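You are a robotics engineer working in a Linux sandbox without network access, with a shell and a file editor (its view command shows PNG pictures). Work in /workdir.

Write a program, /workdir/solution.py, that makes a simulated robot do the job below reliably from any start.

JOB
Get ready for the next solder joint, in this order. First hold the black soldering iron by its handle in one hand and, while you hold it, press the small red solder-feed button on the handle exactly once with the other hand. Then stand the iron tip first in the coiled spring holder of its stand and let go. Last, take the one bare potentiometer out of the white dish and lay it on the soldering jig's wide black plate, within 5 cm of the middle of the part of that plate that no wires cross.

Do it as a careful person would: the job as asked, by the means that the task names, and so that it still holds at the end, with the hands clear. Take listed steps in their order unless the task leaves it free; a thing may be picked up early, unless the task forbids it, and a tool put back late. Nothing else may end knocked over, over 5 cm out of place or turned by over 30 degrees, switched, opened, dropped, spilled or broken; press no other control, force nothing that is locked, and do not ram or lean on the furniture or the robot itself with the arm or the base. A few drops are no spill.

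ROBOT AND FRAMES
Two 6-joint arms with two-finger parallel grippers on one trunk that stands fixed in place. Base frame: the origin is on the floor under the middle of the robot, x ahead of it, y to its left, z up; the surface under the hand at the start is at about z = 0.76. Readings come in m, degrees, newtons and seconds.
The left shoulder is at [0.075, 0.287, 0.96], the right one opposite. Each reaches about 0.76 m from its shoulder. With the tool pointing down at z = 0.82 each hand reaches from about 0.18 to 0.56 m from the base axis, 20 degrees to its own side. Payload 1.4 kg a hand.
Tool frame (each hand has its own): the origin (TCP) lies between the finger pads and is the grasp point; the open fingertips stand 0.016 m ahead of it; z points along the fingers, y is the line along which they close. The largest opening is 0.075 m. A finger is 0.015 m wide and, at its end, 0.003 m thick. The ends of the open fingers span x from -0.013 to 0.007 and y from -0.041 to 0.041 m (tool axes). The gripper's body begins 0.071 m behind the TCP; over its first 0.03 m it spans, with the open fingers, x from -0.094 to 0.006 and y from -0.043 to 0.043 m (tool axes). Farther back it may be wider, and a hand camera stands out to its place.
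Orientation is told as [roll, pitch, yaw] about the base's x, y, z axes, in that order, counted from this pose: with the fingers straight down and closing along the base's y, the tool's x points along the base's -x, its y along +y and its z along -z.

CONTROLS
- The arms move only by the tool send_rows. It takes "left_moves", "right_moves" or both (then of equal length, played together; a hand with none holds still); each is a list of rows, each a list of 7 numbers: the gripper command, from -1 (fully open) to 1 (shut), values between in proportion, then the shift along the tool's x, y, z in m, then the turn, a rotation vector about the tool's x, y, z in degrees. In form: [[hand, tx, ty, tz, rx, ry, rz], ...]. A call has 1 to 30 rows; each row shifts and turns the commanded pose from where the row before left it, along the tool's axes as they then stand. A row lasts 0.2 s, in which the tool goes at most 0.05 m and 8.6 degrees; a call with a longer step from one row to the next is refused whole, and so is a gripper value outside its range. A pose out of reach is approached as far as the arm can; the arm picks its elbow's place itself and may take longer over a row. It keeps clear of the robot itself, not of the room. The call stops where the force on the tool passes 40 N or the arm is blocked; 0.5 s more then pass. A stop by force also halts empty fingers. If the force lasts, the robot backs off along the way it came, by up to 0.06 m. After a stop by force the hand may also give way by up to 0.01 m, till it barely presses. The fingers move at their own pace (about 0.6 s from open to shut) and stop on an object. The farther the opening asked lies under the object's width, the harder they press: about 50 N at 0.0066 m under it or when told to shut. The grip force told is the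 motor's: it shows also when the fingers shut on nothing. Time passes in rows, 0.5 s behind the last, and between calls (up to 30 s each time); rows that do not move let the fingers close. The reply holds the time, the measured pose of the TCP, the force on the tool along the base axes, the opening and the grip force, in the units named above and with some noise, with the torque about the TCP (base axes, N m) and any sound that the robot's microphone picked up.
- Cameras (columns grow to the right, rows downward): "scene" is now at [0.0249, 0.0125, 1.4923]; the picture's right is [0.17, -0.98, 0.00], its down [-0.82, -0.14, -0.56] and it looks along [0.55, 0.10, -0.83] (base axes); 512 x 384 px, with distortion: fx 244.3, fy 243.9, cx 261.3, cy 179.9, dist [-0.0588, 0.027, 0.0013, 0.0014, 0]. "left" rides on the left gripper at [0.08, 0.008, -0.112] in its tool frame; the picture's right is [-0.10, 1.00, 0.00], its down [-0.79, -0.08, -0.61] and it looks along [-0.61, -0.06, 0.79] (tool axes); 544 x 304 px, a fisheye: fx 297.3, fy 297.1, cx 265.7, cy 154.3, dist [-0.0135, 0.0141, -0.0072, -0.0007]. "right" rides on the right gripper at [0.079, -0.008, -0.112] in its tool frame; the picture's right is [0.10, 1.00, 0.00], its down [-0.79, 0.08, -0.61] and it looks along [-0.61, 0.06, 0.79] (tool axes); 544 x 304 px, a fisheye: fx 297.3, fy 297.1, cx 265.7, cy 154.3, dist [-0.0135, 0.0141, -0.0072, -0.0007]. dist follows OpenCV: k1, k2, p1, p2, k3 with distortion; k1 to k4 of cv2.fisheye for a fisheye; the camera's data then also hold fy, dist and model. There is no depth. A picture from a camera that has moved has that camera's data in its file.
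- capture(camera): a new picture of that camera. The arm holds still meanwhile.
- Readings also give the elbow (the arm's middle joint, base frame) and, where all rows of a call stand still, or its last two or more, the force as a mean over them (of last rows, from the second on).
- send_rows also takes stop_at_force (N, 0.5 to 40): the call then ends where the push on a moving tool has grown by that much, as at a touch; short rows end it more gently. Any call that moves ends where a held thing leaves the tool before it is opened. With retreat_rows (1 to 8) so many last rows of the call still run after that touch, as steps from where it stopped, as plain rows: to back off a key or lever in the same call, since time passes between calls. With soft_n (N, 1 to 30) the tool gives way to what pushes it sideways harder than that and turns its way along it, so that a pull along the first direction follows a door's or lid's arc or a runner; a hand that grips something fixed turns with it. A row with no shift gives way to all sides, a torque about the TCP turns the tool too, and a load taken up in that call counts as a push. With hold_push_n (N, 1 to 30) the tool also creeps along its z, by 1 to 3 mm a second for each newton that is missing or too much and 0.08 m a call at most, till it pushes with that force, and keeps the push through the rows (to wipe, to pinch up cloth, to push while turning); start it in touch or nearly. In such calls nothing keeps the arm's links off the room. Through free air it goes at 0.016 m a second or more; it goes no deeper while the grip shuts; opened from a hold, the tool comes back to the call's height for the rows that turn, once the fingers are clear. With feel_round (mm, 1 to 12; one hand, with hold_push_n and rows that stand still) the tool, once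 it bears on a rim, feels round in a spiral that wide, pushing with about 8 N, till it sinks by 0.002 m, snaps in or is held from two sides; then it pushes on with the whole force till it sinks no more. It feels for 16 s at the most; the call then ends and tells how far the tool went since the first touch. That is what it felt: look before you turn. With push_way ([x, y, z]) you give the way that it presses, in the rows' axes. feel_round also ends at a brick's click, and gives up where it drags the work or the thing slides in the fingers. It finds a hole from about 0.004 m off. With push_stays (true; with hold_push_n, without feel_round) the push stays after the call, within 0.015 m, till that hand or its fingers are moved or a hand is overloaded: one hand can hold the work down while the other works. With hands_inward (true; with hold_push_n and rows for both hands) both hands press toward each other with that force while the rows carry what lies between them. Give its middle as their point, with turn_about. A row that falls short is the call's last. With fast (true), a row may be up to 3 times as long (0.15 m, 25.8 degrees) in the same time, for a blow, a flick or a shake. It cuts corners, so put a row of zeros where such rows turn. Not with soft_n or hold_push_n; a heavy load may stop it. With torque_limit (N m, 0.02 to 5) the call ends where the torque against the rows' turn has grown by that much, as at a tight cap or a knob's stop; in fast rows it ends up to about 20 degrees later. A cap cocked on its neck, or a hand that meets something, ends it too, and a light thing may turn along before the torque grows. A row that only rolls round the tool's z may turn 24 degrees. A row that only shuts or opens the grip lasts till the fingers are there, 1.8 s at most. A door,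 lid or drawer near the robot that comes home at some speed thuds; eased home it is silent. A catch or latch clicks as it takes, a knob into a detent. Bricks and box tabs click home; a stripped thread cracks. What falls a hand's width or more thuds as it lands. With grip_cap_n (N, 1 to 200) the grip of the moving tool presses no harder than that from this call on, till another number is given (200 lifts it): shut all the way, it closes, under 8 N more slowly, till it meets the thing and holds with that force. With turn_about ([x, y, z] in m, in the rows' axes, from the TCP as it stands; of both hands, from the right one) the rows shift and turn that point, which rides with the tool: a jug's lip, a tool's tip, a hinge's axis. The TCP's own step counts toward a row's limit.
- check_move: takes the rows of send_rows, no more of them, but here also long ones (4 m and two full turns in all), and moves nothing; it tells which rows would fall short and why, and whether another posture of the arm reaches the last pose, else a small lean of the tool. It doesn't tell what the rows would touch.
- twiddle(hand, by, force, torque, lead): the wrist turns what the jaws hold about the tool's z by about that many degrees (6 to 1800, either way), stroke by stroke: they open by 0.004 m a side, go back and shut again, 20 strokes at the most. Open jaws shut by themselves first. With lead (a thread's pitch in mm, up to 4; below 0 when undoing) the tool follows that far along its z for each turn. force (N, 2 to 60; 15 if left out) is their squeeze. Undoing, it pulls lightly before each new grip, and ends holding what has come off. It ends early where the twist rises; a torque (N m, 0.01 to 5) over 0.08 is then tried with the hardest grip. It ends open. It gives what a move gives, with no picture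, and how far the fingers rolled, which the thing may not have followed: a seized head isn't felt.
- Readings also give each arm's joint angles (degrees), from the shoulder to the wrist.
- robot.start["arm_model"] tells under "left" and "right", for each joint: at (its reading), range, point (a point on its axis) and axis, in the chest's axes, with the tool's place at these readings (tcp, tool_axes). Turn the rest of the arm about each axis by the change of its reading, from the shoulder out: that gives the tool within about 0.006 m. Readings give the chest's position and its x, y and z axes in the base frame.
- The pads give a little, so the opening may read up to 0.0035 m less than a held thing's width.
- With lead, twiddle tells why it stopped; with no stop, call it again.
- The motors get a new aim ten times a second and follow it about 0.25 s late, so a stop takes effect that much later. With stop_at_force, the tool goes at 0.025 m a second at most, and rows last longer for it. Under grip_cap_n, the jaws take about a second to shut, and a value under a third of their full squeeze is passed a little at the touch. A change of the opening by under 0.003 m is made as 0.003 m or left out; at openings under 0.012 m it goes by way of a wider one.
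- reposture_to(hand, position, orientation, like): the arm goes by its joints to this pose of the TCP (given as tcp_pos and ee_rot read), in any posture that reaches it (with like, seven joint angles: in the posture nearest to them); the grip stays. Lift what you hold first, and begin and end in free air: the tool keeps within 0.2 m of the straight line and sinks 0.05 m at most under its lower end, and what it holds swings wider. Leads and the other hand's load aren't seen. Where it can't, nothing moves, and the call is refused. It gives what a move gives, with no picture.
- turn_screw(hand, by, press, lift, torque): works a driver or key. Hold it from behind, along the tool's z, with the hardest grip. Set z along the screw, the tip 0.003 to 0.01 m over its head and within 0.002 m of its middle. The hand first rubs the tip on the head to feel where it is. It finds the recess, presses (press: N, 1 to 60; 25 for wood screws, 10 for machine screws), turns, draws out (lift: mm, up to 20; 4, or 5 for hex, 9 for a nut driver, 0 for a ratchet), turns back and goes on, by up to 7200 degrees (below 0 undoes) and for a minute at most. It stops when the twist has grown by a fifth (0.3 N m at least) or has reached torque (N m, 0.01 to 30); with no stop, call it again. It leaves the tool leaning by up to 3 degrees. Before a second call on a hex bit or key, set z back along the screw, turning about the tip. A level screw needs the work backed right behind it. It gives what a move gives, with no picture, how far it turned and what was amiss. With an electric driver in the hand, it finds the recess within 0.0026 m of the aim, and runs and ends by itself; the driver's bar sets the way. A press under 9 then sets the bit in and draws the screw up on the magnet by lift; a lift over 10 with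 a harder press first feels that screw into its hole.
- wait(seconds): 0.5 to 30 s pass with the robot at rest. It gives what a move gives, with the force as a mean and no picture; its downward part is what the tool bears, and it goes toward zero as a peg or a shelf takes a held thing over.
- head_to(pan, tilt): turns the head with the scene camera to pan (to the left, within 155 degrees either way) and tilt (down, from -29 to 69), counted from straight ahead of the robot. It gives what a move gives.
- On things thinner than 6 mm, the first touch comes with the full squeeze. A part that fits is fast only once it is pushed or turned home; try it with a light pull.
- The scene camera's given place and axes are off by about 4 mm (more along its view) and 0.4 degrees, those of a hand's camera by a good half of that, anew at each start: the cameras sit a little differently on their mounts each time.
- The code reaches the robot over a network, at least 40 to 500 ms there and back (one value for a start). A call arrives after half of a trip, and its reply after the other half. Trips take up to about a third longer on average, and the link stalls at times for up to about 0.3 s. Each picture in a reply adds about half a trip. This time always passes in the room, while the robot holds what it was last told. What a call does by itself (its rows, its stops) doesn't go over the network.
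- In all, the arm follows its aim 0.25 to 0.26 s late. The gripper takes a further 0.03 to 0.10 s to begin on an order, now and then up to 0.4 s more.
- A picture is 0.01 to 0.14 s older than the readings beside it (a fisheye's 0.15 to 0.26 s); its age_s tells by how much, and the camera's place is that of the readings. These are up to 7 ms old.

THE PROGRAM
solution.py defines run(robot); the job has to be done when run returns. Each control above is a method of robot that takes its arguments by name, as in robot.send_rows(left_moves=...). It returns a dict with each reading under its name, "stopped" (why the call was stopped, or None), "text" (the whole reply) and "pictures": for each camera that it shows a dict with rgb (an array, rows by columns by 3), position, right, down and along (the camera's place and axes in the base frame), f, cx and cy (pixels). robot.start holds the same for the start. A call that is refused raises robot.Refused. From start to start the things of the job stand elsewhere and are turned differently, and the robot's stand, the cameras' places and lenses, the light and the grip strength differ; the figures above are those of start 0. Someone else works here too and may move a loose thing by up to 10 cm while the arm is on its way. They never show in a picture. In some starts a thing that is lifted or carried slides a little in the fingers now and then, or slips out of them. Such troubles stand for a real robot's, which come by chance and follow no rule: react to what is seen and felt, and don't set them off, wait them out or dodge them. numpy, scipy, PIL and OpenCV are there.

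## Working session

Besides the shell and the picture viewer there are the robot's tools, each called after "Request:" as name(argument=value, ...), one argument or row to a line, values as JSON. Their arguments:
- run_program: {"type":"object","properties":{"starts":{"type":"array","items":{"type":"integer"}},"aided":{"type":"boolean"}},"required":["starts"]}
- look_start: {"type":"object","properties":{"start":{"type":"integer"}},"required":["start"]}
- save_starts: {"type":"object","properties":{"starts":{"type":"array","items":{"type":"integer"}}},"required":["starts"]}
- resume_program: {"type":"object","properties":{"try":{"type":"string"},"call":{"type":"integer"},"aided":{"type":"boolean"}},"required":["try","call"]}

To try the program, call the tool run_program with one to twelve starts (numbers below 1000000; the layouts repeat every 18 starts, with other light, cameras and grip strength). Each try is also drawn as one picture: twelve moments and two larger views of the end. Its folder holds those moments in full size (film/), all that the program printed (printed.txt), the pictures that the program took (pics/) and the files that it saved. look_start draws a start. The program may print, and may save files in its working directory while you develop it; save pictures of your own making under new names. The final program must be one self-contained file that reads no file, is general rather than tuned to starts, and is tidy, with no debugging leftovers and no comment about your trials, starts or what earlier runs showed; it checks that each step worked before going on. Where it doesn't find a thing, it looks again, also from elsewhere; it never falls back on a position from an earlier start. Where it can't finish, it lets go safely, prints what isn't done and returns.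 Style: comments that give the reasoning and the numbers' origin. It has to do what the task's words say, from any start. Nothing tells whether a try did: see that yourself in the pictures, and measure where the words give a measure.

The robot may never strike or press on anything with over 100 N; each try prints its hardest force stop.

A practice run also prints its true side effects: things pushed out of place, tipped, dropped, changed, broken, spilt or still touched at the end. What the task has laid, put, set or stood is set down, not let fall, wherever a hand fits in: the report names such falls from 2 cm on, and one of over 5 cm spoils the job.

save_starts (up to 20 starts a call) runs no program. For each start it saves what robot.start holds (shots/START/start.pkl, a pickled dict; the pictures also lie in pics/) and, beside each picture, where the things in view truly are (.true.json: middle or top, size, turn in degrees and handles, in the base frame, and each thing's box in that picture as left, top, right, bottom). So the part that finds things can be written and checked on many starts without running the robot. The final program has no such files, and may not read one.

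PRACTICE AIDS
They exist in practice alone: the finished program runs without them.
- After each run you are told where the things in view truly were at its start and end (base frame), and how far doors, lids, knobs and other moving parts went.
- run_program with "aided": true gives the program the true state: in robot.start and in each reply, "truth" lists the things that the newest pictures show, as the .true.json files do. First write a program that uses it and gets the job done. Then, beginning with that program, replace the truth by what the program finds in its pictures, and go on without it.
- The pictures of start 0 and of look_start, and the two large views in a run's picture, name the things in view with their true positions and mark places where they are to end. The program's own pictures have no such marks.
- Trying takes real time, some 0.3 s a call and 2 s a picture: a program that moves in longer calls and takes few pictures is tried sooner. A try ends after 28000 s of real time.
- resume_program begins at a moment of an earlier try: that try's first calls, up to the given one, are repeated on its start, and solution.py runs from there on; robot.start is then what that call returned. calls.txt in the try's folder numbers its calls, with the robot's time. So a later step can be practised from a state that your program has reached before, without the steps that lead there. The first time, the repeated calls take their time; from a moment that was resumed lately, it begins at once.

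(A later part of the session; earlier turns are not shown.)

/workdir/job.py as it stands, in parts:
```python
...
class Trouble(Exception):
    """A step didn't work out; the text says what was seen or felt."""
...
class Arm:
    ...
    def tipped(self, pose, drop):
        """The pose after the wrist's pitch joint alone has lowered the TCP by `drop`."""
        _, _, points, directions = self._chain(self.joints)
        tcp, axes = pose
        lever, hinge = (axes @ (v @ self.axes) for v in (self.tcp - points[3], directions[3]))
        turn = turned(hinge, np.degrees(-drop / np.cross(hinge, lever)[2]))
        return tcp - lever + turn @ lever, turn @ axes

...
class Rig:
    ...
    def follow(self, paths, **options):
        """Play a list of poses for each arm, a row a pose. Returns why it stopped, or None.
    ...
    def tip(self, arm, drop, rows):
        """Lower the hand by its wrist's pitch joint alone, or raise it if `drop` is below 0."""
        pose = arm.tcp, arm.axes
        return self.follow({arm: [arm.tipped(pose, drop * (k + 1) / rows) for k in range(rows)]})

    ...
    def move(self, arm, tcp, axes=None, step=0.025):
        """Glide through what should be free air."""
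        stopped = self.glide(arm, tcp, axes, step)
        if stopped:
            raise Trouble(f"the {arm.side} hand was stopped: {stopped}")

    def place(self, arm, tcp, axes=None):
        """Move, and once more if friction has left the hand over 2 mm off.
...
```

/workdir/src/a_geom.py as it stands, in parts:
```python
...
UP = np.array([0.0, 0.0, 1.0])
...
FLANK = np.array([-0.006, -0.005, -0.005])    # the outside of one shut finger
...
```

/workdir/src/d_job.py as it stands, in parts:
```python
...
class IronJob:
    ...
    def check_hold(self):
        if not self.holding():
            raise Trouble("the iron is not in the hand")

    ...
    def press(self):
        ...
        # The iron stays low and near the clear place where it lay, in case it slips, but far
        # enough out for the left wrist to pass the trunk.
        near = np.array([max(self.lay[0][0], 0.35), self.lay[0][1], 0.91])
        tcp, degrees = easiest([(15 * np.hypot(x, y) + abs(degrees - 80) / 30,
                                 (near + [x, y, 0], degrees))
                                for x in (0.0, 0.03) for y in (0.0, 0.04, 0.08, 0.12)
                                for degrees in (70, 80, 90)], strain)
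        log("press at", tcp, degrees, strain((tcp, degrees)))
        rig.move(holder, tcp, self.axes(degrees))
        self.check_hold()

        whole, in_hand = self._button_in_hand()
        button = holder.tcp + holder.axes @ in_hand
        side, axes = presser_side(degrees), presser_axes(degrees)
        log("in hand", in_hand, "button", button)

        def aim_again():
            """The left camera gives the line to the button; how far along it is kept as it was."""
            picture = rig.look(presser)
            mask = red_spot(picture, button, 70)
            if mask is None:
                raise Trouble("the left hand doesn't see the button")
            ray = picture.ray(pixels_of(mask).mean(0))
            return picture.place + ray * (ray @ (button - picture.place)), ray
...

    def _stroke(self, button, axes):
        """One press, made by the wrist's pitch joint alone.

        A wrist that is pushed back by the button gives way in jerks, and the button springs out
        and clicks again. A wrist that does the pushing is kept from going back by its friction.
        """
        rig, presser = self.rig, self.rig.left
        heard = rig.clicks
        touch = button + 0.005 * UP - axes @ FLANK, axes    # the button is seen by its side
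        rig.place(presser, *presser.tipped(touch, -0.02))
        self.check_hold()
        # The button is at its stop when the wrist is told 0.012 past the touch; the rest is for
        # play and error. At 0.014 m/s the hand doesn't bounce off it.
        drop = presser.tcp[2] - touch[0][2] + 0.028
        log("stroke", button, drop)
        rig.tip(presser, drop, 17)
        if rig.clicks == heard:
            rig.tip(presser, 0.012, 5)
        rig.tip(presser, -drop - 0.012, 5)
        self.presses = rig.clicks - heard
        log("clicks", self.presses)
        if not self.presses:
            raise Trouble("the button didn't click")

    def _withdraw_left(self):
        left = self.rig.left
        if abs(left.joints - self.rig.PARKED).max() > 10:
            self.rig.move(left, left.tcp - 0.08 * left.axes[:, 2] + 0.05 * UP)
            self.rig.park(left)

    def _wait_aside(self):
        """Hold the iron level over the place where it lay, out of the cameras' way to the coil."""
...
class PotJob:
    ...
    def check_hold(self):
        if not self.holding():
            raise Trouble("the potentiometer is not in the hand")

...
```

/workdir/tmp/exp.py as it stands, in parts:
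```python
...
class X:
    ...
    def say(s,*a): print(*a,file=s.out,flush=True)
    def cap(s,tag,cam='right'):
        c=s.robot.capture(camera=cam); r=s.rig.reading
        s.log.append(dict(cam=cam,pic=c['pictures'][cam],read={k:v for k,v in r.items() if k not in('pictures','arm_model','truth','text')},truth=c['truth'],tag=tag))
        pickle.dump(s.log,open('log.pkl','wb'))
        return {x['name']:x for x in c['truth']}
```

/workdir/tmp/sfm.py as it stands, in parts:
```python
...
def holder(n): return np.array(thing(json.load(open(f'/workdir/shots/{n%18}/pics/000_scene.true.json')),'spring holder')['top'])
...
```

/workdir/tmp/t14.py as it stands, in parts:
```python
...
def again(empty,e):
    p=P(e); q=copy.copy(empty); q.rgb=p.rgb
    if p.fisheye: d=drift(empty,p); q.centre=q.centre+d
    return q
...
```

```bash
cd /workdir && cat src/b_vision.py; cat build.sh; cat runs/034_start22/printed.txt | head -20; ls runs/034_start22; ls runs | tail -5
```

```text
# ------------------------------------------------------------------------------ vision
# Light and exposure vary, so brightness is only compared by ratios (differences of logs).

def shade(rgb):
    """Log brightness. Green parts black things best from the green mat."""
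    return np.log(rgb[..., 1] + 6)


def redness(rgb):
    """About 0 for grey, 0.2 for brass or cardboard, 0.4 and more for the button."""
    red, other = rgb[..., 0], np.maximum(rgb[..., 1], rgb[..., 2])
    return np.maximum(red - other, 0) / (red + other + 12)


def greenness(rgb):
    """About 0 for grey, 0.3 and more for the mat."""
    return (rgb[..., 1] - rgb[..., 0]) / (rgb[..., 1] + rgb[..., 0] + 12)


class TopView:
    """A picture redrawn from above on a level plane, where shapes have their true sizes."""

    def __init__(self, picture, middle, half, z, step):
        self.step = step
        nx, ny = (np.broadcast_to(half, 2) / step).astype(int)
        x, y = np.mgrid[-nx:nx + 1, -ny:ny + 1] * step
        self.points = np.stack([x + middle[0], y + middle[1], np.full(x.shape, z)], -1)
        self.picture = picture
        self.rgb, free = picture.sample(self.points)
        self.seen = (free > 0.99).astype(np.float32)

    def stencil(self, half, degrees=0.0):
        """Coordinates along and across a heading, from which to cut shapes."""
        n = int(half / self.step) + 1
        x, y = np.mgrid[-n:n + 1, -n:n + 1] * self.step
        c, s, _ = level(degrees)
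        return c * x + s * y, c * y - s * x

    def mean(self, image, shape):
        """The image's mean over the shape put at each point; NaN if mostly unseen."""
        kernel = shape.astype(np.float32) / shape.sum()
        total, part = (cv2.filter2D(a.astype(np.float32), -1, kernel,
                                    borderType=cv2.BORDER_CONSTANT)
                       for a in (image * self.seen, self.seen))
        return np.where(part > 0.3, total / np.maximum(part, 0.3), np.nan)

    def ring(self, image, inner, outer, sectors=8):
        """The means over the sectors of a ring round each point."""
        u, v = self.stencil(outer)
        sector = (np.arctan2(v, u) / (2 * np.pi) * sectors + 0.5) % sectors // 1
        band = within(np.hypot(u, v), inner, outer)
        return np.array([self.mean(image, band & (sector == i)) for i in range(sectors)])

    def disc(self, image, radius):
        return self.mean(image, np.hypot(*self.stencil(radius)) <= radius)

    def middle(self, weight):
        return np.average(self.points.reshape(-1, 3), 0, weight.ravel() + 1e-12)

    def peaks(self, score, least, apart=0.03):
        """The indices of the score's local peaks over `least`, best first."""
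        score = np.nan_to_num(score, nan=-9.0).astype(np.float32)
        size = 2 * int(apart / self.step) + 1
        top = (score == cv2.dilate(score, np.ones((size, size)))) & (score > least)
        return sorted(map(tuple, np.argwhere(top)), key=lambda index: -score[index])


def within(values, low, high):
    return (values >= low) & (values <= high)


def bench_view(picture, z, step):
    """All of the bench that an arm can reach."""
    return TopView(picture, (0.47, 0.0), (0.33, 0.56), z, step)


def iron_fit(picture, button, degrees):
    """How well an iron with this button fits each heading; about 1 at best.

    The handle is black from 0.085 behind the button to 0.018 before it and 0.019 wide, and
    the feed hose adds 0.007 on its left. A bright band and a brass nut lie 0.02 to 0.05 ahead.
    """
    ahead = np.array([level(d) for d in degrees])[:, None, None]
    left = np.cross(UP, ahead)

    def strip(along, across, measure=shade):
        points = (button - UP * BUTTON_OVER_AXIS + ahead * np.array(along)[:, None, None]
                  + left * np.array(across)[:, None])
        rgb, free = picture.sample(points.reshape(len(degrees), -1, 3))
        return np.where(free > 0.99, measure(rgb), np.nan).reshape(points.shape[:-1]).mean(-1)

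    def vote(step):
        # The mat is 0.5 brighter than the handle; white paper counts no more than that.
        return np.nan_to_num(np.clip(step / 0.5, -1, 1), nan=0.2).mean(-1)

    handle = np.r_[-0.085:-0.012:0.004, 0.012:0.018:0.003]
    black = strip(handle, [-0.0075, -0.005, -0.002, 0.002, 0.005])
    beside_button = np.fmin(black[:, -3], black[:, -1])[:, None]
    return (-0.5 * vote(np.maximum(strip(handle, [0.0], greenness) - 0.12, 0) * 3)
            + 0.4 * vote(strip(handle, [-0.012, -0.014]) - black)
            + 0.2 * vote(strip(handle, [0.020, 0.023]) - black)
            + 0.3 * vote(0.5 - 1.5 * abs(black - beside_button))
            + 0.2 * vote(strip([0.023, 0.025, 0.040, 0.044, 0.048], [-0.002, 0.002]) - beside_button))


def find_irons(view, degrees=np.arange(0.0, 360.0, 1.5)):
    """Red spots on black handles in a view at the button's height: (place, heading), best first."""
    red = redness(view.rgb)
    spot = view.disc(red, 0.004) - np.sort(np.nan_to_num(view.ring(red, 0.011, 0.016)), 0)[-3]
    found = []
    for i, j in view.peaks(spot, 0.07, apart=0.012)[:60]:
        n = int(0.011 / view.step)
        near = np.s_[max(i - n, 0):i + n + 1, max(j - n, 0):j + n + 1]
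        weight = np.clip(red[near] - red[near].max() / 2, 0, 0.08) * view.seen[near] + 1e-9
        place = np.average(view.points[near].reshape(-1, 3), 0, weight.ravel())
        fit = iron_fit(view.picture, place, degrees)
        best = degrees[np.argmax(fit)]
        # The fit's top is a few degrees wide: take its middle.
        off = (degrees - best + 180) % 360 - 180
        weight = np.clip(fit - fit.max() + 0.06, 0, None) * (abs(off) < 15)
        found.append((fit.max() + min(spot[i, j], 0.3), place, best + np.average(off, 0, weight)))
    return [(place, degrees) for score, place, degrees in sorted(found, key=lambda f: -f[0])
            if score > 0.9]


def find_mouth(view):
    """The coil's mouth in a view at its height: a very black disc with a lighter rim; or None."""
    brightness = shade(view.rgb)
    rim = np.sort(view.ring(brightness, 0.014, 0.020), 0)[:3].mean(0)
    core = view.disc(brightness, 0.009)
    # It lies 1.8 and more under its rim and 2.7 under the paper; a spool's hole under 1.5.
    black = core < np.percentile(brightness[view.seen > 0], 97) - 1.9
    for index in view.peaks(np.where(black, rim - core, np.nan), 1.2)[:1]:
        near = np.linalg.norm(view.points - view.points[index], axis=-1) < 0.016
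        weight = np.clip((rim[index] + core[index]) / 2 - brightness, 0, 0.4) * near
        return view.middle(weight)
    return None


def find_dish(view):
    """The weighing dish: a pale, even floor in a rim of 0.148 by 0.105. (middle, heading) or None."""
    brightness = shade(view.rgb)
    slope = [cv2.Sobel(brightness, -1, *order) / 8 for order in ((0, 1), (1, 0))]
    # White on beige, the rim changes by only 0.04 a step: no edge counts for more.
    rough = np.minimum(np.hypot(*slope) / 0.04, 1)
    pale = brightness - np.percentile(brightness, 95)
    headings, scores = np.arange(0, 180, 7.5), []
    for degrees in headings:
        u, v = view.stencil(0.1, degrees)
        c, s, _ = level(degrees)
        along, across = (np.minimum(abs(a * slope[0] + b * slope[1]) / 0.04, 1)
                         for a, b in ((c, s), (-s, c)))
        sides = [view.mean(along, (abs(u - end) < 0.006) & (abs(v) < 0.04))
                 for end in (-0.071, 0.071)]
        sides += [view.mean(across, (abs(v - end) < 0.006) & (abs(u) < 0.06))
                  for end in (-0.05, 0.05)]
        floor = (abs(u) < 0.056) & (abs(v) < 0.034)
        score = np.min(sides, 0) - view.mean(rough, floor)
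        scores.append(np.where(view.mean(pale, floor) > -0.35, score, -1))
    scores = np.nan_to_num(scores, nan=-1)
    # The rim of a real dish scores 0.4 and more.
    for index in view.peaks(scores.max(0), 0.28)[:1]:
        return view.points[index], headings[scores.argmax(0)[index]]
    return None


def find_pots(picture, middle, half, z=POT_Z):
    """Specks like a bare potentiometer round a place: (place, score), best first.

    Such a speck has edges in all directions within 0.011, even ground round it and no red or
    yellow wire. A hand's camera scores the potentiometer 0.35 and more, the head 0.15 and more.
    """
    view = TopView(picture, middle, half + 0.025, z, 0.001)
    brightness = cv2.GaussianBlur(shade(view.rgb + 20), (0, 0), 0.8)
    gx, gy = np.gradient(brightness)
    slope = np.hypot(gx, gy) + 1e-9
    edges = np.clip((slope - 0.012) / 0.036, 0, 1) * cv2.erode(view.seen, np.ones((5, 5)))
    one_way = np.hypot(*(view.disc(edges * part / slope ** 2, 0.011)
                         for part in (gx * gx - gy * gy, 2 * gx * gy)))
    round_about = np.sort(np.nan_to_num(view.ring(edges, 0.017, 0.023)), 0)[3:-1].mean(0)
    wires = 12 * view.disc(np.maximum(redness(view.rgb) - 0.1, 0), 0.018)
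    score = view.disc(edges, 0.011) - one_way - round_about - wires
    found = []
    for index in view.peaks(score, 0.1, 0.015):
        place = view.middle(edges * (np.linalg.norm(view.points - view.points[index], axis=-1) < 0.014))
        if np.linalg.norm(flat(place - middle)) < half:
            found.append((place, score[index]))
    return found


def find_plate(picture):
    """The middle of the wire-free part of the jig's plate, or None.

    The plate is black, 0.088 by 0.186, with the jig's amber strip beside one long edge.
    """
    view = bench_view(picture, PLATE_Z, 0.004)
    brightness = shade(view.rgb)
    dark = (brightness < np.percentile(brightness, 95) - 0.55) & (greenness(view.rgb) < 0.15)
    amber = np.clip((view.rgb[..., 0] - view.rgb[..., 2]) / (view.rgb.sum(-1) + 18) / 0.2, 0, 1)
    headings, scores = np.arange(0, 360, 7.5), []
    for degrees in headings:
        u, v = view.stencil(0.15, degrees)
        long, wide = abs(u) < 0.09, abs(v) < 0.044
        scores.append(view.mean(dark, long & wide)
                      - 0.5 * view.mean(dark, long & within(abs(v), 0.048, 0.06))
                      - 0.3 * view.mean(dark, wide & within(abs(u), 0.097, 0.11))
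                      + 0.7 * view.mean(amber, long & within(v, 0.072, 0.105)))
    scores = np.nan_to_num(scores, nan=-1)
    # The jig scores about 1.4, other black things without a red or amber neighbour under 1.
    for index in view.peaks(scores.max(0), 1.1):
        middle, ahead = view.points[index], level(headings[scores.argmax(0)[index]])
        along, across = np.arange(-0.093, 0.094, 0.002), np.arange(-0.036, 0.037, 0.003)
        face = middle + along[:, None, None] * ahead + across[:, None] * np.cross(UP, ahead)
        red = redness(picture.sample(face)[0]).mean(1)
        ends = np.r_[along[0], along[red > np.percentile(red, 30) + 0.04], along[-1]]
        longest = np.argmax(np.diff(ends))
        if np.diff(ends)[longest] > 0.085:
            return middle + ahead * ends[longest:longest + 2].mean()
    return None


def plate_below(picture, place):
    """Whether a hand's camera sees the black plate all round this place."""
    view = TopView(picture, place, 0.022, PLATE_Z, 0.002)
    dark = shade(view.rgb) < np.percentile(shade(picture.rgb), 95) - 0.55
    share = np.average(dark & (greenness(view.rgb) < 0.15), weights=view.seen + 1e-9)
    log("plate share", share, view.seen.mean())
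    return share > 0.5


def flow(before, after):
    """By which pixels the room's corners have shifted between two pictures of a hand's camera."""
    # Local contrast alone is compared, since the exposure may have changed.
    a, b = (np.uint8(np.clip(128 + 150 * (cv2.GaussianBlur(x, (0, 0), 1.2)
                                          - cv2.GaussianBlur(x, (0, 0), 8)), 0, 255))
            for x in (shade(before.rgb + 15), shade(after.rgb + 15)))
    room = cv2.erode(np.uint8(before.free), np.ones((21, 21)))
    corners = cv2.goodFeaturesToTrack(a, 60, 0.02, 15, mask=room, blockSize=7)
    if corners is None:
        return np.zeros((1, 2))
    return (cv2.calcOpticalFlowPyrLK(a, b, corners, None)[0] - corners)[:, 0]


def red_spot(picture, expected, slack):
    """The button's pixels, at most `slack` from where it is expected, as a mask; or None."""
    rgb = cv2.GaussianBlur(picture.rgb, (0, 0), 0.8)
    # The wires are red too, but thin: the opening takes them out.
    red = ((redness(rgb) > 0.24) & (rgb[..., 1] < 1.35 * rgb[..., 2] + 6)).astype(np.uint8)
    red = cv2.morphologyEx(red, cv2.MORPH_OPEN, np.ones((3, 3)))
    _, labels, stats, middles = cv2.connectedComponentsWithStats(red)
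    near = np.linalg.norm(middles - picture.pixel(expected), axis=1) < slack
    # The red switches on the bench are farther off, and so look smaller than the button.
    areas = np.r_[0, (stats[:, cv2.CC_STAT_AREA] * near)[1:]]
    return labels == areas.argmax() if areas.max() >= 25 else None


def pixels_of(mask):
    return np.argwhere(mask)[:, ::-1].astype(float)


# The iron's front, as rods: from and to (m ahead of the button), radius, and how far each
# end lies to the left. They are the handle, nut, barrel, tip, hose and the solder's feed tube.
IRON_RODS = [(-0.08, 0.036, 0.0095, 0, 0), (0.036, 0.050, 0.006, 0, 0),
             (0.050, 0.100, 0.0027, 0, 0), (0.100, 0.113, 0.001, 0, 0),
             (-0.08, 0.052, 0.003, 0.013, 0.013), (0.052, 0.104, 0.0015, 0.013, 0.003)]


def what_changed(empty, picture, plane):
    """On a grid of points: 1 where something has come into view, -1 where not, 0 if unknown."""
    (then, free), (now, _) = empty.sample(plane), picture.sample(plane)
    then, now = (cv2.GaussianBlur(np.log(rgb + 15), (0, 0), 0.8) for rgb in (then, now))
    # Exposure and the hand's soft shadow change whole rows alike.
    gain = np.median(now - then, axis=1, keepdims=True).astype(np.float32)
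    then += cv2.blur(gain, (1, 61)).reshape(-1, 1, 3)
    # A hand's camera may have crept by a pixel, the head's has not.
    slack = np.ones((3, 3) if picture.fisheye else (1, 1))
    change = np.maximum(now - cv2.dilate(then, slack), cv2.erode(then, slack) - now).max(-1)
    change = np.clip((change - 0.14) / 0.08, -1, 1)    # grain stays under 0.08
    # Before black things the black handle changes nothing.
    black = then.max(-1) < np.log(np.percentile(empty.rgb, 95) / 5 + 15)
    return np.where(black & (change < 0), 0.2 * change, change) * (free > 0.99)


def sight_iron(empty, picture, mouth, tip_height, reach, left, length):
    """The upright iron as one camera sees it over the coil.

    The iron is what has changed since the picture `empty`. Both are redrawn on the upright
    plane through the mouth that faces the camera, and the iron's outline is laid on the change,
    with its tip within `reach` of `tip_height`. Returns the plane's level axis, the iron's offset
    along it at the mouth's height, its lean (m for each m of height), the tip's height over the
    mouth, and how well it matched (1 at best, 0 with no iron).
    """
    step, leans = 0.001, np.arange(-0.36, 0.361, 0.015)
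    sight = mouth - picture.place
    across, away = unit(np.cross(sight, UP)), unit(flat(sight))
    steep = -sight[2] / np.linalg.norm(flat(sight))
    # Seen from above, the holding fingers hide more of the iron's length.
    up, side = np.mgrid[-0.012:length - 0.025 * steep:step, -0.03:0.0301:step]
    rods = np.full(up.shape, np.inf)
    for start, end, radius, left_start, left_end in IRON_RODS:
        for s in np.linspace(0, 1, 80):
            off = left * (left_start + s * (left_end - left_start))
            height = TIP_AHEAD - (start + s * (end - start)) + off @ away * steep
            rods = np.minimum(rods, np.hypot(side - off @ across, (up - height) / steep) - radius)
    # Blur widens the change by about a pixel. A band round the outline has to be unchanged.
    edge = 1.1 * np.linalg.norm(sight) / picture.focal[0]
    outline = np.float32(np.clip((edge - rods) / 0.001, -1, 1) * (rods < edge + 0.006))

    height, side = np.mgrid[tip_height - reach - 0.012:tip_height + reach + length:step,
                            -0.12:0.1201:step]
    change = what_changed(empty, picture, mouth + height[..., None] * UP + side[..., None] * across)
    change = np.float32(change * (height > (MOUTH_RADIUS + 0.003) * steep))    # not the coil
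    scores = []
    for lean in leans:
        shear = np.float32([[1, -lean, -lean * height[0, 0] / step - 40], [0, 1, 0]])
        upright = cv2.warpAffine(change, shear, (161, len(change)))
        agreed, known = (cv2.matchTemplate(a, b, cv2.TM_CCORR)[:int(2 * reach / step)]
                         for a, b in ((upright, outline), (abs(upright), abs(outline))))
        scores.append(agreed / (known + 0.05 * abs(outline).sum()))
    scores = np.array(scores)
    top = np.clip(scores - scores.max() + 0.03, 0, None)
    lean, rise, offset = (np.average(grid, weights=top) for grid in np.indices(scores.shape))
    sight_iron.debug = (change, outline, height, scores)
    return (across, offset * step - 0.05, np.interp(lean, np.arange(len(leans)), leans),
            tip_height - reach + rise * step, scores.max())
#!/bin/sh
cd /workdir; cat src/[a-z]_*.py > job.py
calls.txt
dev.txt
film
film.png
log.pkl
pics
printed.txt
solution.py
034_start44
034_start49
034_start5
034_start50
034_start52
```

```bash
cd /workdir && cat tmp/exp.py; for s in 5 52 36; do echo == $s; head -40 runs/034_start$s/dev.txt | cut -c1-200 | grep -v ' S ' | tail -14; done; sed -n 40,60p runs/034_start5/calls.txt | cut -c1-200
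```

```text
# helpers for resumed experiments
import sys, pickle; sys.path.insert(0,'/workdir')
import numpy as np, job
from job import *
np.set_printoptions(precision=4,suppress=True,linewidth=200)
class R0:
    def __init__(s,robot,start):
        s._r=robot; st=pickle.load(open(f'/workdir/shots/{start}/start.pkl','rb')); s.start={**st,**robot.wait(seconds=0.5),'pictures':st['pictures']}; s.Refused=robot.Refused
    def __getattr__(s,n): return getattr(s._r,n)
class X:
    def __init__(s,robot,start=0):
        s.robot=robot; s.rig=Rig(R0(robot,start)); s.out=open('dev.txt','w'); s.log=[]; s.rig.right.grip=1.0; s.rig.left.grip=1.0
    def say(s,*a): print(*a,file=s.out,flush=True)
    def cap(s,tag,cam='right'):
        c=s.robot.capture(camera=cam); r=s.rig.reading
        s.log.append(dict(cam=cam,pic=c['pictures'][cam],read={k:v for k,v in r.items() if k not in('pictures','arm_model','truth','text')},truth=c['truth'],tag=tag))
        pickle.dump(s.log,open('log.pkl','wb'))
        return {x['name']:x for x in c['truth']}
== 5
[c57 p16 t57.1]   *  ['heard: click, click']
[c62 p17 t63.9]   *  ['heard: click']
[c68 p18 t70.3]   *  ['heard: click, click']
[c78 p20 t81.4]   *  ['heard: click']
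[c84 p21 t88.8]   *  ['heard: click']
[c90 p22 t95.1]   *  ['heard: click, click, click']
[c96 p23 t102.5]   *  ['heard: click, click']
[c105 p24 t115.6]   *  ['heard: click, click']
[c111 p25 t121.8]   *  ['heard: click, click']
[c117 p26 t130.0]   *  ['heard: click, click, click, click']
[c123 p27 t136.2]   *  ['heard: click, click']
[c129 p28 t144.6]   *  ['heard: click, click']
[c135 p29 t151.0]   *  ['heard: click, click']
[c140 p30 t158.7]   *  ['heard: click, click, click']
== 52
[c65 p23 t66.4]   *  ['heard: click']
[c70 p24 t72.1]   *  ['heard: click, click']
[c74 p25 t78.0]   *  ['heard: click']
[c79 p26 t83.6]   *  ['heard: click, click']
[c84 p27 t90.6]   *  ['heard: click, click']
[c90 p28 t97.4]   *  ['heard: click']
[c96 p29 t105.7]   *  ['heard: click']
[c102 p30 t112.3]   *  ['heard: click']
[c108 p31 t120.5]   *  ['heard: click']
[c118 p32 t135.0]   *  ['heard: click, click, click']
[c123 p33 t140.5]   *  ['heard: click']
[c129 p34 t149.3]   *  ['heard: click']
[c134 p35 t154.6]   *  ['heard: click, click']
[c140 p36 t163.8]   *  ['heard: click, click, click']
== 36
[c62 p20 t67.1]   *  ['heard: click']
[c67 p21 t72.7]   *  ['heard: click, click']
[c71 p22 t78.6]   *  ['heard: click']
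[c76 p23 t84.3]   *  ['heard: click, click, click']
[c82 p24 t92.8]   *  ['heard: click']
[c87 p25 t98.6]   *  ['heard: click']
[c92 p26 t105.8]   *  ['heard: click, click']
[c98 p27 t113.1]   *  ['heard: click, click']
[c104 p28 t121.5]   *  ['heard: click']
[c113 p29 t135.3]   *  ['heard: click, click, click']
[c118 p30 t140.8]   *  ['heard: click']
[c124 p31 t150.0]   *  ['heard: click, click']
[c130 p32 t157.1]   *  ['heard: click, click']
[c136 p33 t166.1]   *  ['heard: click, click']
40 40.5 s capture
41 42.2 s send_rows
42 43.2 s send_rows
43 43.2 s capture
44 44.4 s wait
45 44.4 s capture
46 44.5 s capture
47 45.6 s wait
48 45.7 s capture
49 47.1 s send_rows
50 48.3 s send_rows
51 50.9 s send_rows
52 51.0 s capture
53 52.2 s send_rows
54 53.6 s send_rows
55 54.8 s send_rows
56 55.9 s send_rows
57 57.1 s send_rows
58 57.2 s capture
59 58.7 s send_rows
60 60.1 s send_rows
```

```bash
cd /workdir && cat > solution.py <<'EOF'
import sys; sys.path.insert(0,'/workdir/tmp')
from exp import *
def run(robot):
    x=X(robot,5); rig=x.rig; L,R=rig.left,rig.right
    def trav(t): return [round(v['now']*1000,2) for v in (t or []) if v['name']=='solder feed button']
    x.cap('a')
    def state(): 
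        t=robot.capture(camera='right')['truth']; return (trav(t) or [-1])[0]
    l0,r0,q0,p0=L.tcp,R.tcp,L.joints,R.joints; cum=0
    def step(d,rows,tag=''):
        nonlocal cum
        c=rig.clicks; rig.tip(L,d,rows); cum+=d; rep=trav(rig.reading.get('truth')); s=state()
        x.say(tag,round(cum*1000,1),'travel',s,rep,'CLICK'*(rig.clicks-c),'L',((L.tcp-l0)*1000).round(1),'R',((R.tcp-r0)*1000).round(1),'qL',(L.joints-q0).round(1),'qR',(R.joints-p0).round(1))
        return s
    step(0.008,4)
    for k in range(22): s=step(0.0015,3,'down')
    for target in (1.0,0.7,0.4):
        for k in range(16):
            if step(-0.002,2,'up')<target: break
        for k in range(14):
            if step(0.002,3,'down')>1.5: break
EOF
```

```text
(no output)
```

Request:
resume_program(
  try="034_start5",
  call=50,
  aided=true,
)

```text
start 5: the program ran to its end; ended at 113 s after 104 calls; force stops 0; side effects: iron is still touched; feed key is still touched; picture: runs/035_start5/film.png
truly, at the start (base frame, m): soldering iron middle [0.443, -0.255, 0.771], turned 105.0 degrees; solder feed button middle [0.447, -0.254, 0.782], slid to -0.0 (shut 0.0, open 0.002); spring holder top [0.664, -0.166, 0.777], turned -90.0 degrees; jig-held potentiometer middle [0.62, 0.236, 0.773], turned -90.0 degrees; black jig plate top [0.48, 0.045, 0.779], turned -95.0 degrees; jig-held potentiometer middle [0.445, -0.002, 0.772], turned -95.0 degrees; short paper sheet middle [0.487, -0.208, 0.76], its own corners [[0.411, -0.126, 0.76], [0.397, -0.266, 0.761], [0.561, -0.284, 0.76], [0.579, -0.156, 0.76]], 100% lying open; lead plug middle [0.477, 0.106, 0.763], turned to -0.2 degrees (shut 0.0, open 100.0); jig-held potentiometer middle [0.461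, -0.004, 0.772], turned -95.0 degrees; jig-held potentiometer middle [0.476, -0.005, 0.772], turned -95.0 degrees; jig-held potentiometer middle [0.492, -0.006, 0.772], turned -95.0 degrees; jig-held potentiometer middle [0.508, -0.008, 0.772], turned -95.0 degrees; soldering jig middle [0.519, -0.004, 0.77], turned -95.0 degrees; lower paper sheet middle [0.528, -0.095, 0.76], its own corners [[0.426, 0.012, 0.76], [0.405, -0.178, 0.761], [0.63, -0.204, 0.76], [0.65, -0.011, 0.76]], 100% lying open; pen cap middle [0.557, -0.202, 0.763], turned 95.0 degrees; jig-held potentiometer middle [0.523, -0.009, 0.772], turned -95.0 degrees
truly, at the end (base frame, m): soldering iron middle [0.47, -0.254, 0.908], turned 69.0 degrees; solder feed button middle [0.473, -0.255, 0.918], slid to 0.0017 (shut 0.0, open 0.002); spring holder top [0.664, -0.166, 0.777], turned -90.0 degrees; black jig plate top [0.481, 0.045, 0.779], turned -95.0 degrees; short paper sheet middle [0.487, -0.208, 0.76], its own corners [[0.411, -0.126, 0.76], [0.397, -0.266, 0.76], [0.561, -0.285, 0.76], [0.579, -0.156, 0.76]], 100% lying open; packing tape roll middle [0.613, -0.274, 0.797], turned -90.0 degrees; pen cap middle [0.557, -0.202, 0.763], turned 95.0 degrees; circuit board middle [0.617, -0.264, 0.761], turned -97.0 degrees; lower paper sheet middle [0.528, -0.095, 0.76], its own corners [[0.426, 0.012, 0.76], [0.405, -0.178, 0.761], [0.63, -0.204, 0.76], [0.65, -0.011, 0.76]], 100% lying open; tip sponge middle [0.636, -0.118, 0.769]; iron stand middle [0.663, -0.145, 0.804], turned -132.0 degrees; jig-held potentiometer middle [0.492, -0.006, 0.772], turned -95.0 degrees; jig-held potentiometer middle [0.508, -0.008, 0.772], turned -95.0 degrees; jig-held potentiometer middle [0.477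, -0.005, 0.772], turned -95.0 degrees; jig-held potentiometer middle [0.523, -0.009, 0.772], turned -95.0 degrees; jig-held potentiometer middle [0.461, -0.004, 0.772], turned -95.0 degrees
truly, parts that move: solder feed button slides from 0 (shut) to 2 (open) mm: -0 at the start, -0 to 2 on the way, 1.7 at the end; lead plug turns from 0 (shut) to 100 (open) degrees: -0.2 at the start, -0.2 to -0 on the way, -0 at the end; lead plug turns from 0 (shut) to 100 (open) degrees: -0 at the start, -0 to -0 on the way, -0 at the end; lead plug turns from 0 (shut) to 100 (open) degrees: -0 at the start, -0 to -0 on the way, -0 at the end; lead plug turns from 0 (shut) to 100 (open) degrees: -0 at the start, -0 to -0 on the way, -0 at the end; lead wire turns from 0 (shut) to 100 (open) degrees: 0 at the start, 0 to 0 on the way, 0 at the end; lead plug turns from 0 (shut) to 100 (open) degrees: -0 at the start, -0 to -0 on the way, -0 at the end; lead wire turns from 0 (shut) to 100 (open) degrees: -0 at the start, -0 to -0 on the way, -0 at the end
```

```bash
cd /workdir && cat runs/035_start5/dev.txt | cut -c1-200
```

```text
 8.0 travel -0.0 [-0.0]  L [-1.   1.5 -7. ] R [-0.1  0.   0. ] qL [ 0.   0.1 -0.1  1.9  0.  -0.1] qR [0. 0. 0. 0. 0. 0.]
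down 9.5 travel -0.0 [-0.0]  L [-0.9  2.1 -8.8] R [-0.1  0.   0. ] qL [ 0.   0.1 -0.1  2.3  0.  -0.1] qR [ 0.  -0.1  0.   0.   0.   0. ]
down 11.0 travel -0.0 [-0.0]  L [ -1.    2.7 -10.7] R [-0.2  0.   0.1] qL [ 0.   0.1 -0.1  2.8 -0.1 -0.1] qR [ 0.  -0.1  0.   0.   0.   0. ]
down 12.5 travel -0.0 [-0.0]  L [ -1.2   2.9 -12.4] R [-0.2  0.   0.1] qL [ 0.   0.1 -0.2  3.5  0.  -0.1] qR [ 0.  -0.1  0.   0.   0.   0. ]
down 14.0 travel -0.0 [-0.0]  L [ -1.4   3.8 -13.8] R [-0.2  0.   0.1] qL [ 0.   0.1 -0.3  4.2 -0.1 -0.1] qR [ 0.  -0.1  0.   0.   0.   0. ]
down 15.5 travel -0.0 [-0.0]  L [ -1.2   3.9 -14. ] R [-0.2  0.   0.1] qL [-0.1  0.1 -0.3  4.1 -0.1 -0.1] qR [ 0.  -0.1  0.   0.   0.   0. ]
down 17.0 travel -0.0 [-0.0]  L [ -1.5   4.7 -16. ] R [-0.3  0.   0.1] qL [-0.1  0.1 -0.3  4.7 -0.1 -0.1] qR [ 0.  -0.1  0.   0.   0.   0. ]
down 18.5 travel 0.1 [0.1]  L [ -1.2   4.9 -17. ] R [-0.3  0.   0.1] qL [-0.1  0.1 -0.3  5.  -0.1 -0.1] qR [ 0.  -0.1  0.   0.   0.   0. ]
down 20.0 travel 0.0 [0.0]  L [ -1.2   4.9 -16.9] R [-0.2  0.   0.1] qL [-0.1  0.1 -0.3  5.  -0.1 -0.1] qR [ 0.  -0.1  0.1 -0.1  0.   0. ]
down 21.5 travel 0.1 [0.1]  L [ -1.2   4.8 -16.9] R [-0.2  0.   0.1] qL [-0.1  0.1 -0.7  5.7 -0.1  0. ] qR [ 0.  -0.1  0.1 -0.1  0.   0. ]
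down 23.0 travel 0.1 [0.1]  L [ -1.1   4.8 -17.1] R [-0.2  0.   0.1] qL [-0.1  0.1 -0.7  5.7 -0.2 -0.1] qR [ 0.  -0.1  0.1 -0.1  0.   0. ]
down 24.5 travel 0.2 [0.2]  L [ -1.2   4.8 -17.2] R [-0.3  0.   0. ] qL [-0.1  0.1 -0.7  5.8 -0.2  0. ] qR [ 0.  -0.1  0.1 -0.1  0.   0. ]
down 26.0 travel 0.2 [0.2]  L [ -1.2   4.8 -17.2] R [-0.3  0.   0. ] qL [-0.1  0.1 -0.8  5.9 -0.2 -0.1] qR [ 0.  -0.1  0.1 -0.1  0.   0. ]
down 27.5 travel 0.9 [0.9]  L [ -1.3   4.7 -17.7] R [-0.3  0.   0. ] qL [-0.1  0.1 -0.8  6.1 -0.4 -0.1] qR [ 0.  -0.1  0.1 -0.1  0.   0. ]
down 29.0 travel 1.3 [1.3] CLICK L [ -1.5   4.7 -18.1] R [-0.5  0.   0. ] qL [-0.1  0.1 -0.7  6.3 -0.5 -0.2] qR [ 0.  -0.1  0.1 -0.1  0.   0. ]
down 30.5 travel 1.4 [1.4]  L [ -2.3   4.3 -19. ] R [-0.4  0.   0. ] qL [-0.1  0.2 -0.8  6.4 -0.4 -0.3] qR [ 0.  -0.1  0.1 -0.1  0.   0. ]
down 32.0 travel 1.7 [1.7]  L [ -1.6   4.8 -19.1] R [-0.6  0.1 -0.1] qL [-0.1  0.1 -1.   6.9 -0.5 -0.3] qR [ 0.  -0.1  0.1  0.   0.   0. ]
down 33.5 travel 1.6 [1.6]  L [ -1.7   4.7 -19.1] R [-0.6  0.1 -0.1] qL [-0.1  0.1 -1.   6.9 -0.5 -0.3] qR [ 0.  -0.1  0.2  0.   0.   0.1]
down 35.0 travel 1.8 [1.8]  L [ -1.7   4.9 -19.4] R [-0.7  0.1 -0.2] qL [-0.1  0.1 -1.1  7.3 -0.5 -0.4] qR [ 0.  -0.1  0.2  0.   0.   0.1]
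down 36.5 travel 1.7 [1.7]  L [ -1.7   4.8 -19.4] R [-0.7  0.1 -0.2] qL [-0.1  0.1 -1.1  7.3 -0.5 -0.4] qR [ 0.  -0.1  0.2  0.   0.   0.1]
down 38.0 travel 2.0 [2.0]  L [ -2.    4.7 -19.9] R [-0.9  0.1 -0.3] qL [-0.2  0.1 -1.1  7.5 -0.6 -0.3] qR [ 0.  -0.1  0.2  0.   0.   0.1]
down 39.5 travel 2.0 [2.0]  L [ -2.2   4.7 -19.8] R [-0.9  0.  -0.3] qL [-0.1  0.1 -1.1  7.6 -0.6 -0.4] qR [-0.1 -0.1  0.2  0.   0.   0.1]
down 41.0 travel 2.0 [2.0]  L [ -2.2   4.8 -19.9] R [-0.9  0.  -0.4] qL [-0.1  0.1 -1.1  7.7 -0.6 -0.5] qR [ 0.  -0.1  0.2  0.   0.   0.1]
up 39.0 travel 2.0 [2.0]  L [ -2.1   4.8 -19.7] R [-1.   0.  -0.4] qL [-0.2  0.1 -1.2  7.9 -0.7 -0.5] qR [ 0.  -0.1  0.2  0.   0.   0.1]
up 37.0 travel 1.9 [1.9]  L [ -2.2   4.7 -19.5] R [-1.   0.  -0.4] qL [-0.1  0.  -1.3  8.  -0.7 -0.5] qR [ 0.  -0.1  0.2  0.   0.   0.1]
up 35.0 travel 1.9 [1.9]  L [ -2.1   4.8 -19.8] R [-1.   0.  -0.5] qL [-0.2  0.1 -1.3  8.  -0.7 -0.5] qR [ 0.  -0.1  0.2  0.   0.   0.1]
up 33.0 travel 1.3 [1.3]  L [ -1.9   5.  -19. ] R [-0.8 -0.2 -0.5] qL [-0.2  0.1 -1.2  7.7 -0.6 -0.5] qR [ 0.  -0.1  0.2 -0.1  0.1  0.1]
up 31.0 travel 1.2 [1.2]  L [ -1.8   5.  -19. ] R [-0.8 -0.2 -0.5] qL [-0.2  0.1 -1.2  7.7 -0.6 -0.5] qR [ 0.  -0.1  0.2 -0.1  0.1  0.1]
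up 29.0 travel 0.5 [0.5]  L [ -1.5   4.6 -18. ] R [-0.4 -0.2 -0.5] qL [-0.2  0.  -1.1  7.3 -0.6 -0.5] qR [ 0.  -0.1  0.2 -0.2  0.1  0.1]
down 31.0 travel 0.6 [0.6]  L [ -1.5   4.7 -18.4] R [-0.4 -0.2 -0.5] qL [-0.2  0.1 -1.1  7.3 -0.6 -0.5] qR [ 0.  -0.1  0.2 -0.2  0.1  0.1]
down 33.0 travel 0.8 [0.8]  L [ -1.6   4.9 -18.8] R [-0.4 -0.2 -0.5] qL [-0.2  0.1 -1.1  7.4 -0.6 -0.5] qR [ 0.  -0.1  0.2 -0.2  0.1  0.1]
down 35.0 travel 2.0 [2.0] CLICK L [ -2.1   4.9 -19.9] R [-1.  -0.1 -0.5] qL [-0.2  0.1 -1.1  7.7 -0.8 -0.5] qR [ 0.  -0.1  0.2  0.   0.1  0.1]
up 33.0 travel 1.8 [1.8]  L [ -2.    4.8 -19.6] R [-1.  -0.1 -0.5] qL [-0.2  0.1 -1.1  7.7 -0.8 -0.5] qR [ 0.  -0.1  0.2  0.   0.1  0.1]
up 31.0 travel 0.9 [0.9]  L [ -1.5   5.1 -18.7] R [-0.6 -0.2 -0.5] qL [-0.2  0.  -1.1  7.4 -0.7 -0.6] qR [ 0.  -0.1  0.2 -0.1  0.1  0.1]
up 29.0 travel 0.7 [0.7]  L [ -1.5   5.1 -18.4] R [-0.5 -0.2 -0.5] qL [-0.2  0.  -1.1  7.2 -0.7 -0.6] qR [ 0.  -0.1  0.2 -0.2  0.1  0.1]
up 27.0 travel 0.2 [0.2]  L [ -1.3   4.6 -17.8] R [-0.5 -0.2 -0.5] qL [-0.2  0.  -1.   7.1 -0.7 -0.5] qR [ 0.  -0.1  0.2 -0.1  0.1  0.1]
down 29.0 travel 0.3 [0.3]  L [ -1.3   4.7 -18.1] R [-0.5 -0.2 -0.5] qL [-0.2  0.1 -1.   7.1 -0.7 -0.6] qR [ 0.  -0.1  0.2 -0.1  0.1  0.1]
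down 31.0 travel 0.7 [0.7]  L [ -1.2   4.8 -18.8] R [-0.6 -0.2 -0.5] qL [-0.2  0.1 -1.   7.1 -0.8 -0.5] qR [ 0.  -0.1  0.2 -0.1  0.1  0.1]
down 33.0 travel 1.0 [1.0]  L [ -1.6   4.8 -18.4] R [-0.8 -0.2 -0.5] qL [-0.2  0.  -1.   7.2 -0.8 -0.5] qR [ 0.  -0.2  0.2 -0.1  0.1  0.1]
down 35.0 travel 1.9 [1.9] CLICK L [ -1.9   5.1 -20. ] R [-1.1 -0.1 -0.5] qL [-0.2  0.  -1.   7.5 -0.9 -0.5] qR [ 0.  -0.2  0.3  0.   0.1  0.1]
up 33.0 travel 1.6 [1.6]  L [ -1.8   5.1 -19.5] R [-1.1 -0.1 -0.5] qL [-0.2  0.  -1.1  7.6 -0.8 -0.5] qR [ 0.  -0.2  0.3  0.   0.1  0.1]
up 31.0 travel 1.0 [1.0]  L [ -1.5   4.7 -18.7] R [-0.8 -0.2 -0.5] qL [-0.2  0.  -1.2  7.6 -0.8 -0.6] qR [ 0.  -0.2  0.3 -0.1  0.1  0.1]
up 29.0 travel 0.7 [0.7]  L [ -1.4   4.6 -18.4] R [-0.7 -0.2 -0.5] qL [-0.2  0.  -1.1  7.5 -0.8 -0.6] qR [ 0.  -0.2  0.3 -0.1  0.1  0.1]
up 27.0 travel 0.5 [0.5]  L [ -1.1   4.8 -18.3] R [-0.6 -0.2 -0.5] qL [-0.3  0.  -1.1  7.3 -0.9 -0.6] qR [ 0.  -0.2  0.3 -0.1  0.1  0.1]
up 25.0 travel 0.0 [0.0]  L [ -1.    4.9 -17.5] R [-0.6 -0.2 -0.4] qL [-0.2  0.  -1.   7.  -0.8 -0.6] qR [ 0.  -0.2  0.3 -0.1  0.1  0.1]
down 27.0 travel 0.1 [0.1]  L [ -1.    4.9 -17.7] R [-0.6 -0.2 -0.4] qL [-0.3  0.  -1.   7.1 -0.9 -0.6] qR [ 0.  -0.2  0.3 -0.1  0.1  0.1]
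down 29.0 travel 0.2 [0.2]  L [ -1.1   4.9 -17.9] R [-0.6 -0.2 -0.4] qL [-0.3  0.  -1.   7.1 -0.8 -0.6] qR [ 0.  -0.2  0.3 -0.1  0.1  0.1]
down 31.0 travel 0.8 [0.8]  L [ -1.3   5.  -18.5] R [-0.8  0.  -0.3] qL [-0.2  0.  -1.3  7.7 -0.8 -0.5] qR [ 0.  -0.2  0.3 -0.1  0.   0.1]
down 33.0 travel 1.0 [1.0]  L [ -1.1   5.  -18.6] R [-0.8  0.  -0.3] qL [-0.3  0.  -1.3  7.8 -1.  -0.6] qR [ 0.  -0.2  0.3 -0.1  0.   0.1]
down 35.0 travel 1.1 [1.1]  L [ -1.4   5.  -18.7] R [-0.8  0.  -0.3] qL [-0.2  0.  -1.3  8.  -0.9 -0.6] qR [ 0.  -0.2  0.3 -0.1  0.   0.1]
down 37.0 travel 1.7 [1.7] CLICK L [ -1.6   5.  -19.8] R [-1.1  0.1 -0.3] qL [-0.3  0.  -1.4  8.2 -1.  -0.5] qR [ 0.  -0.2  0.3  0.   0.   0.1]
```

```bash
cd /workdir && cat tmp/ed.py && cp -r src tmp/old/src_034 && python - <<'EOF'
import sys; sys.path.insert(0,'tmp')
from ed import *
s=open('src/d_job.py').read()
a=s.index('    def _stroke(self, button, axes):'); b=s.index('    def _withdraw_left(self):')
s=s[:a]+'''    def _stroke(self, button, axes):
        """One press, made slowly and by the wrist's pitch joint alone.

        A hand that comes fast, or whose wrist is pushed back, moves in jerks: the button springs
        out and clicks again. A wrist that does the pushing is kept from going back by its friction.
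        """
        rig, presser = self.rig, self.rig.left
        heard = rig.clicks
        touch = button + 0.005 * UP - axes @ FLANK, axes    # the button is seen by its side
        rig.place(presser, *presser.tipped(touch, -0.02))
        self.check_hold()
        top = presser.tcp[2]
        drop = top - touch[0][2]
        rig.tip(presser, drop, 16)
        # The soft wrist has to be told 0.011 past the touch for the click and 0.016 for a full
        # press, and the touch may come 0.01 late. 0.04 in all press with no more than 7 N.
        further = 3
        for _ in range(27):
            further -= rig.clicks > heard
            rig.tip(presser, 0.0015, 3)
            drop += 0.0015
            log("step", round(drop * 1000, 1), round((top - presser.tcp[2]) * 1000, 1), rig.clicks - heard, [t["now"] for t in rig.reading.get("truth", []) if t["name"] == "solder feed button"])
            if not further:
                break
        rig.tip(presser, -drop - 0.005, 5)
        self.presses = rig.clicks - heard
        log("clicks", self.presses)
        if not self.presses:
            raise Trouble("the button didn't click")

'''+s[b:]
old='''        rig.move(holder, tcp, self.axes(degrees))
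        self.check_hold()

        whole, in_hand'''
new='''        rig.move(holder, tcp, self.axes(degrees))
        # A joint's friction holds best against the way that it last came. So the holding wrist
        # nods the tip down and up, and then doesn't give way under the press.
        tcp, axes = holder.tcp, holder.axes
        rig.follow({holder: [holder.nodded((tcp, axes), nod) for nod in (-3, -3, -1, 0.7)]})
        self.check_hold()

        whole, in_hand'''
assert old in s
s=s.replace(old,new)
open('src/d_job.py','w').write(s)
EOF
grep -h joints runs/034_start*/dev.txt | cut -c1-200
```

```text
def sub(path,old,new):
    s=open(path).read(); assert s.count(old)==1,(path,s.count(old),old[:60]); open(path,'w').write(s.replace(old,new))
def between(path,a,b,new):
    s=open(path).read(); i=s.index(a); j=s.index(b,i) if b else len(s); open(path,'w').write(s[:i]+new+s[j:])
A,B,C,D=['/workdir/src/'+n for n in ('a_geom.py','b_vision.py','c_motion.py','d_job.py')]
[c72 p28 t59.5] joints [ 63.2  52.8  76.3 -19.4 119.6 -79.8] [-7.3 22.8 94.5 61.9 80.5 92.4] -1
[c60 p21 t54.2] joints [ 64.1  41.6  93.7 -25.5 120.3 -79.6] [ -2.1  18.8 100.6  59.   80.8  97.5] -1
[c58 p20 t60.0] joints [ 71.2  40.9  94.5 -24.2 127.2 -76.5] [ -4.2   9.2 113.   56.5  80.8  95.6] -1
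[c49 p15 t55.8] joints [ 74.3  53.6  68.3 -12.5 120.5 -79.6] [-24.9   7.3 114.9  58.6  80.4  84.6] -1
[c55 p19 t49.5] joints [ 74.4  49.7  76.  -13.1 130.2 -75.2] [-16.5  11.9 109.2  59.7  80.6  82.8] -1
[c50 p16 t48.7] joints [ 61.6  50.6  73.1 -15.9 108.7 -84.1] [-10.1  25.2  91.4  61.7  80.5  99.6] -1
[c57 p20 t58.4] joints [ 64.5  38.4  94.  -21.7 120.9 -79.4] [-0.3 22.  95.9 59.9 80.6 99.7] -1
[c87 p26 t97.7] joints [ 70.8  53.4  72.4 -17.  117.4 -81.2] [-21.4   9.3 112.5  57.9  80.4  88. ] -1
[c71 p27 t77.1] joints [ 72.8  49.1  81.2 -18.4 128.7 -75.9] [-13.6   4.7 117.1  58.   81.   86.3] -1
[c48 p15 t45.6] joints [ 61.9  49.7  74.8 -17.  108.9 -84. ] [ -9.6  24.7  92.1  61.4  80.6 100. ] -1
[c56 p19 t55.7] joints [ 64.4  41.   95.  -26.3 120.8 -79.7] [ -1.5  18.4 100.6  59.3  80.7  98.1] -1
[c61 p23 t59.4] joints [ 65.3  41.8  91.2 -23.1 121.6 -79.2] [ -0.6  18.7 100.3  59.1  80.5  98.7] -1
```

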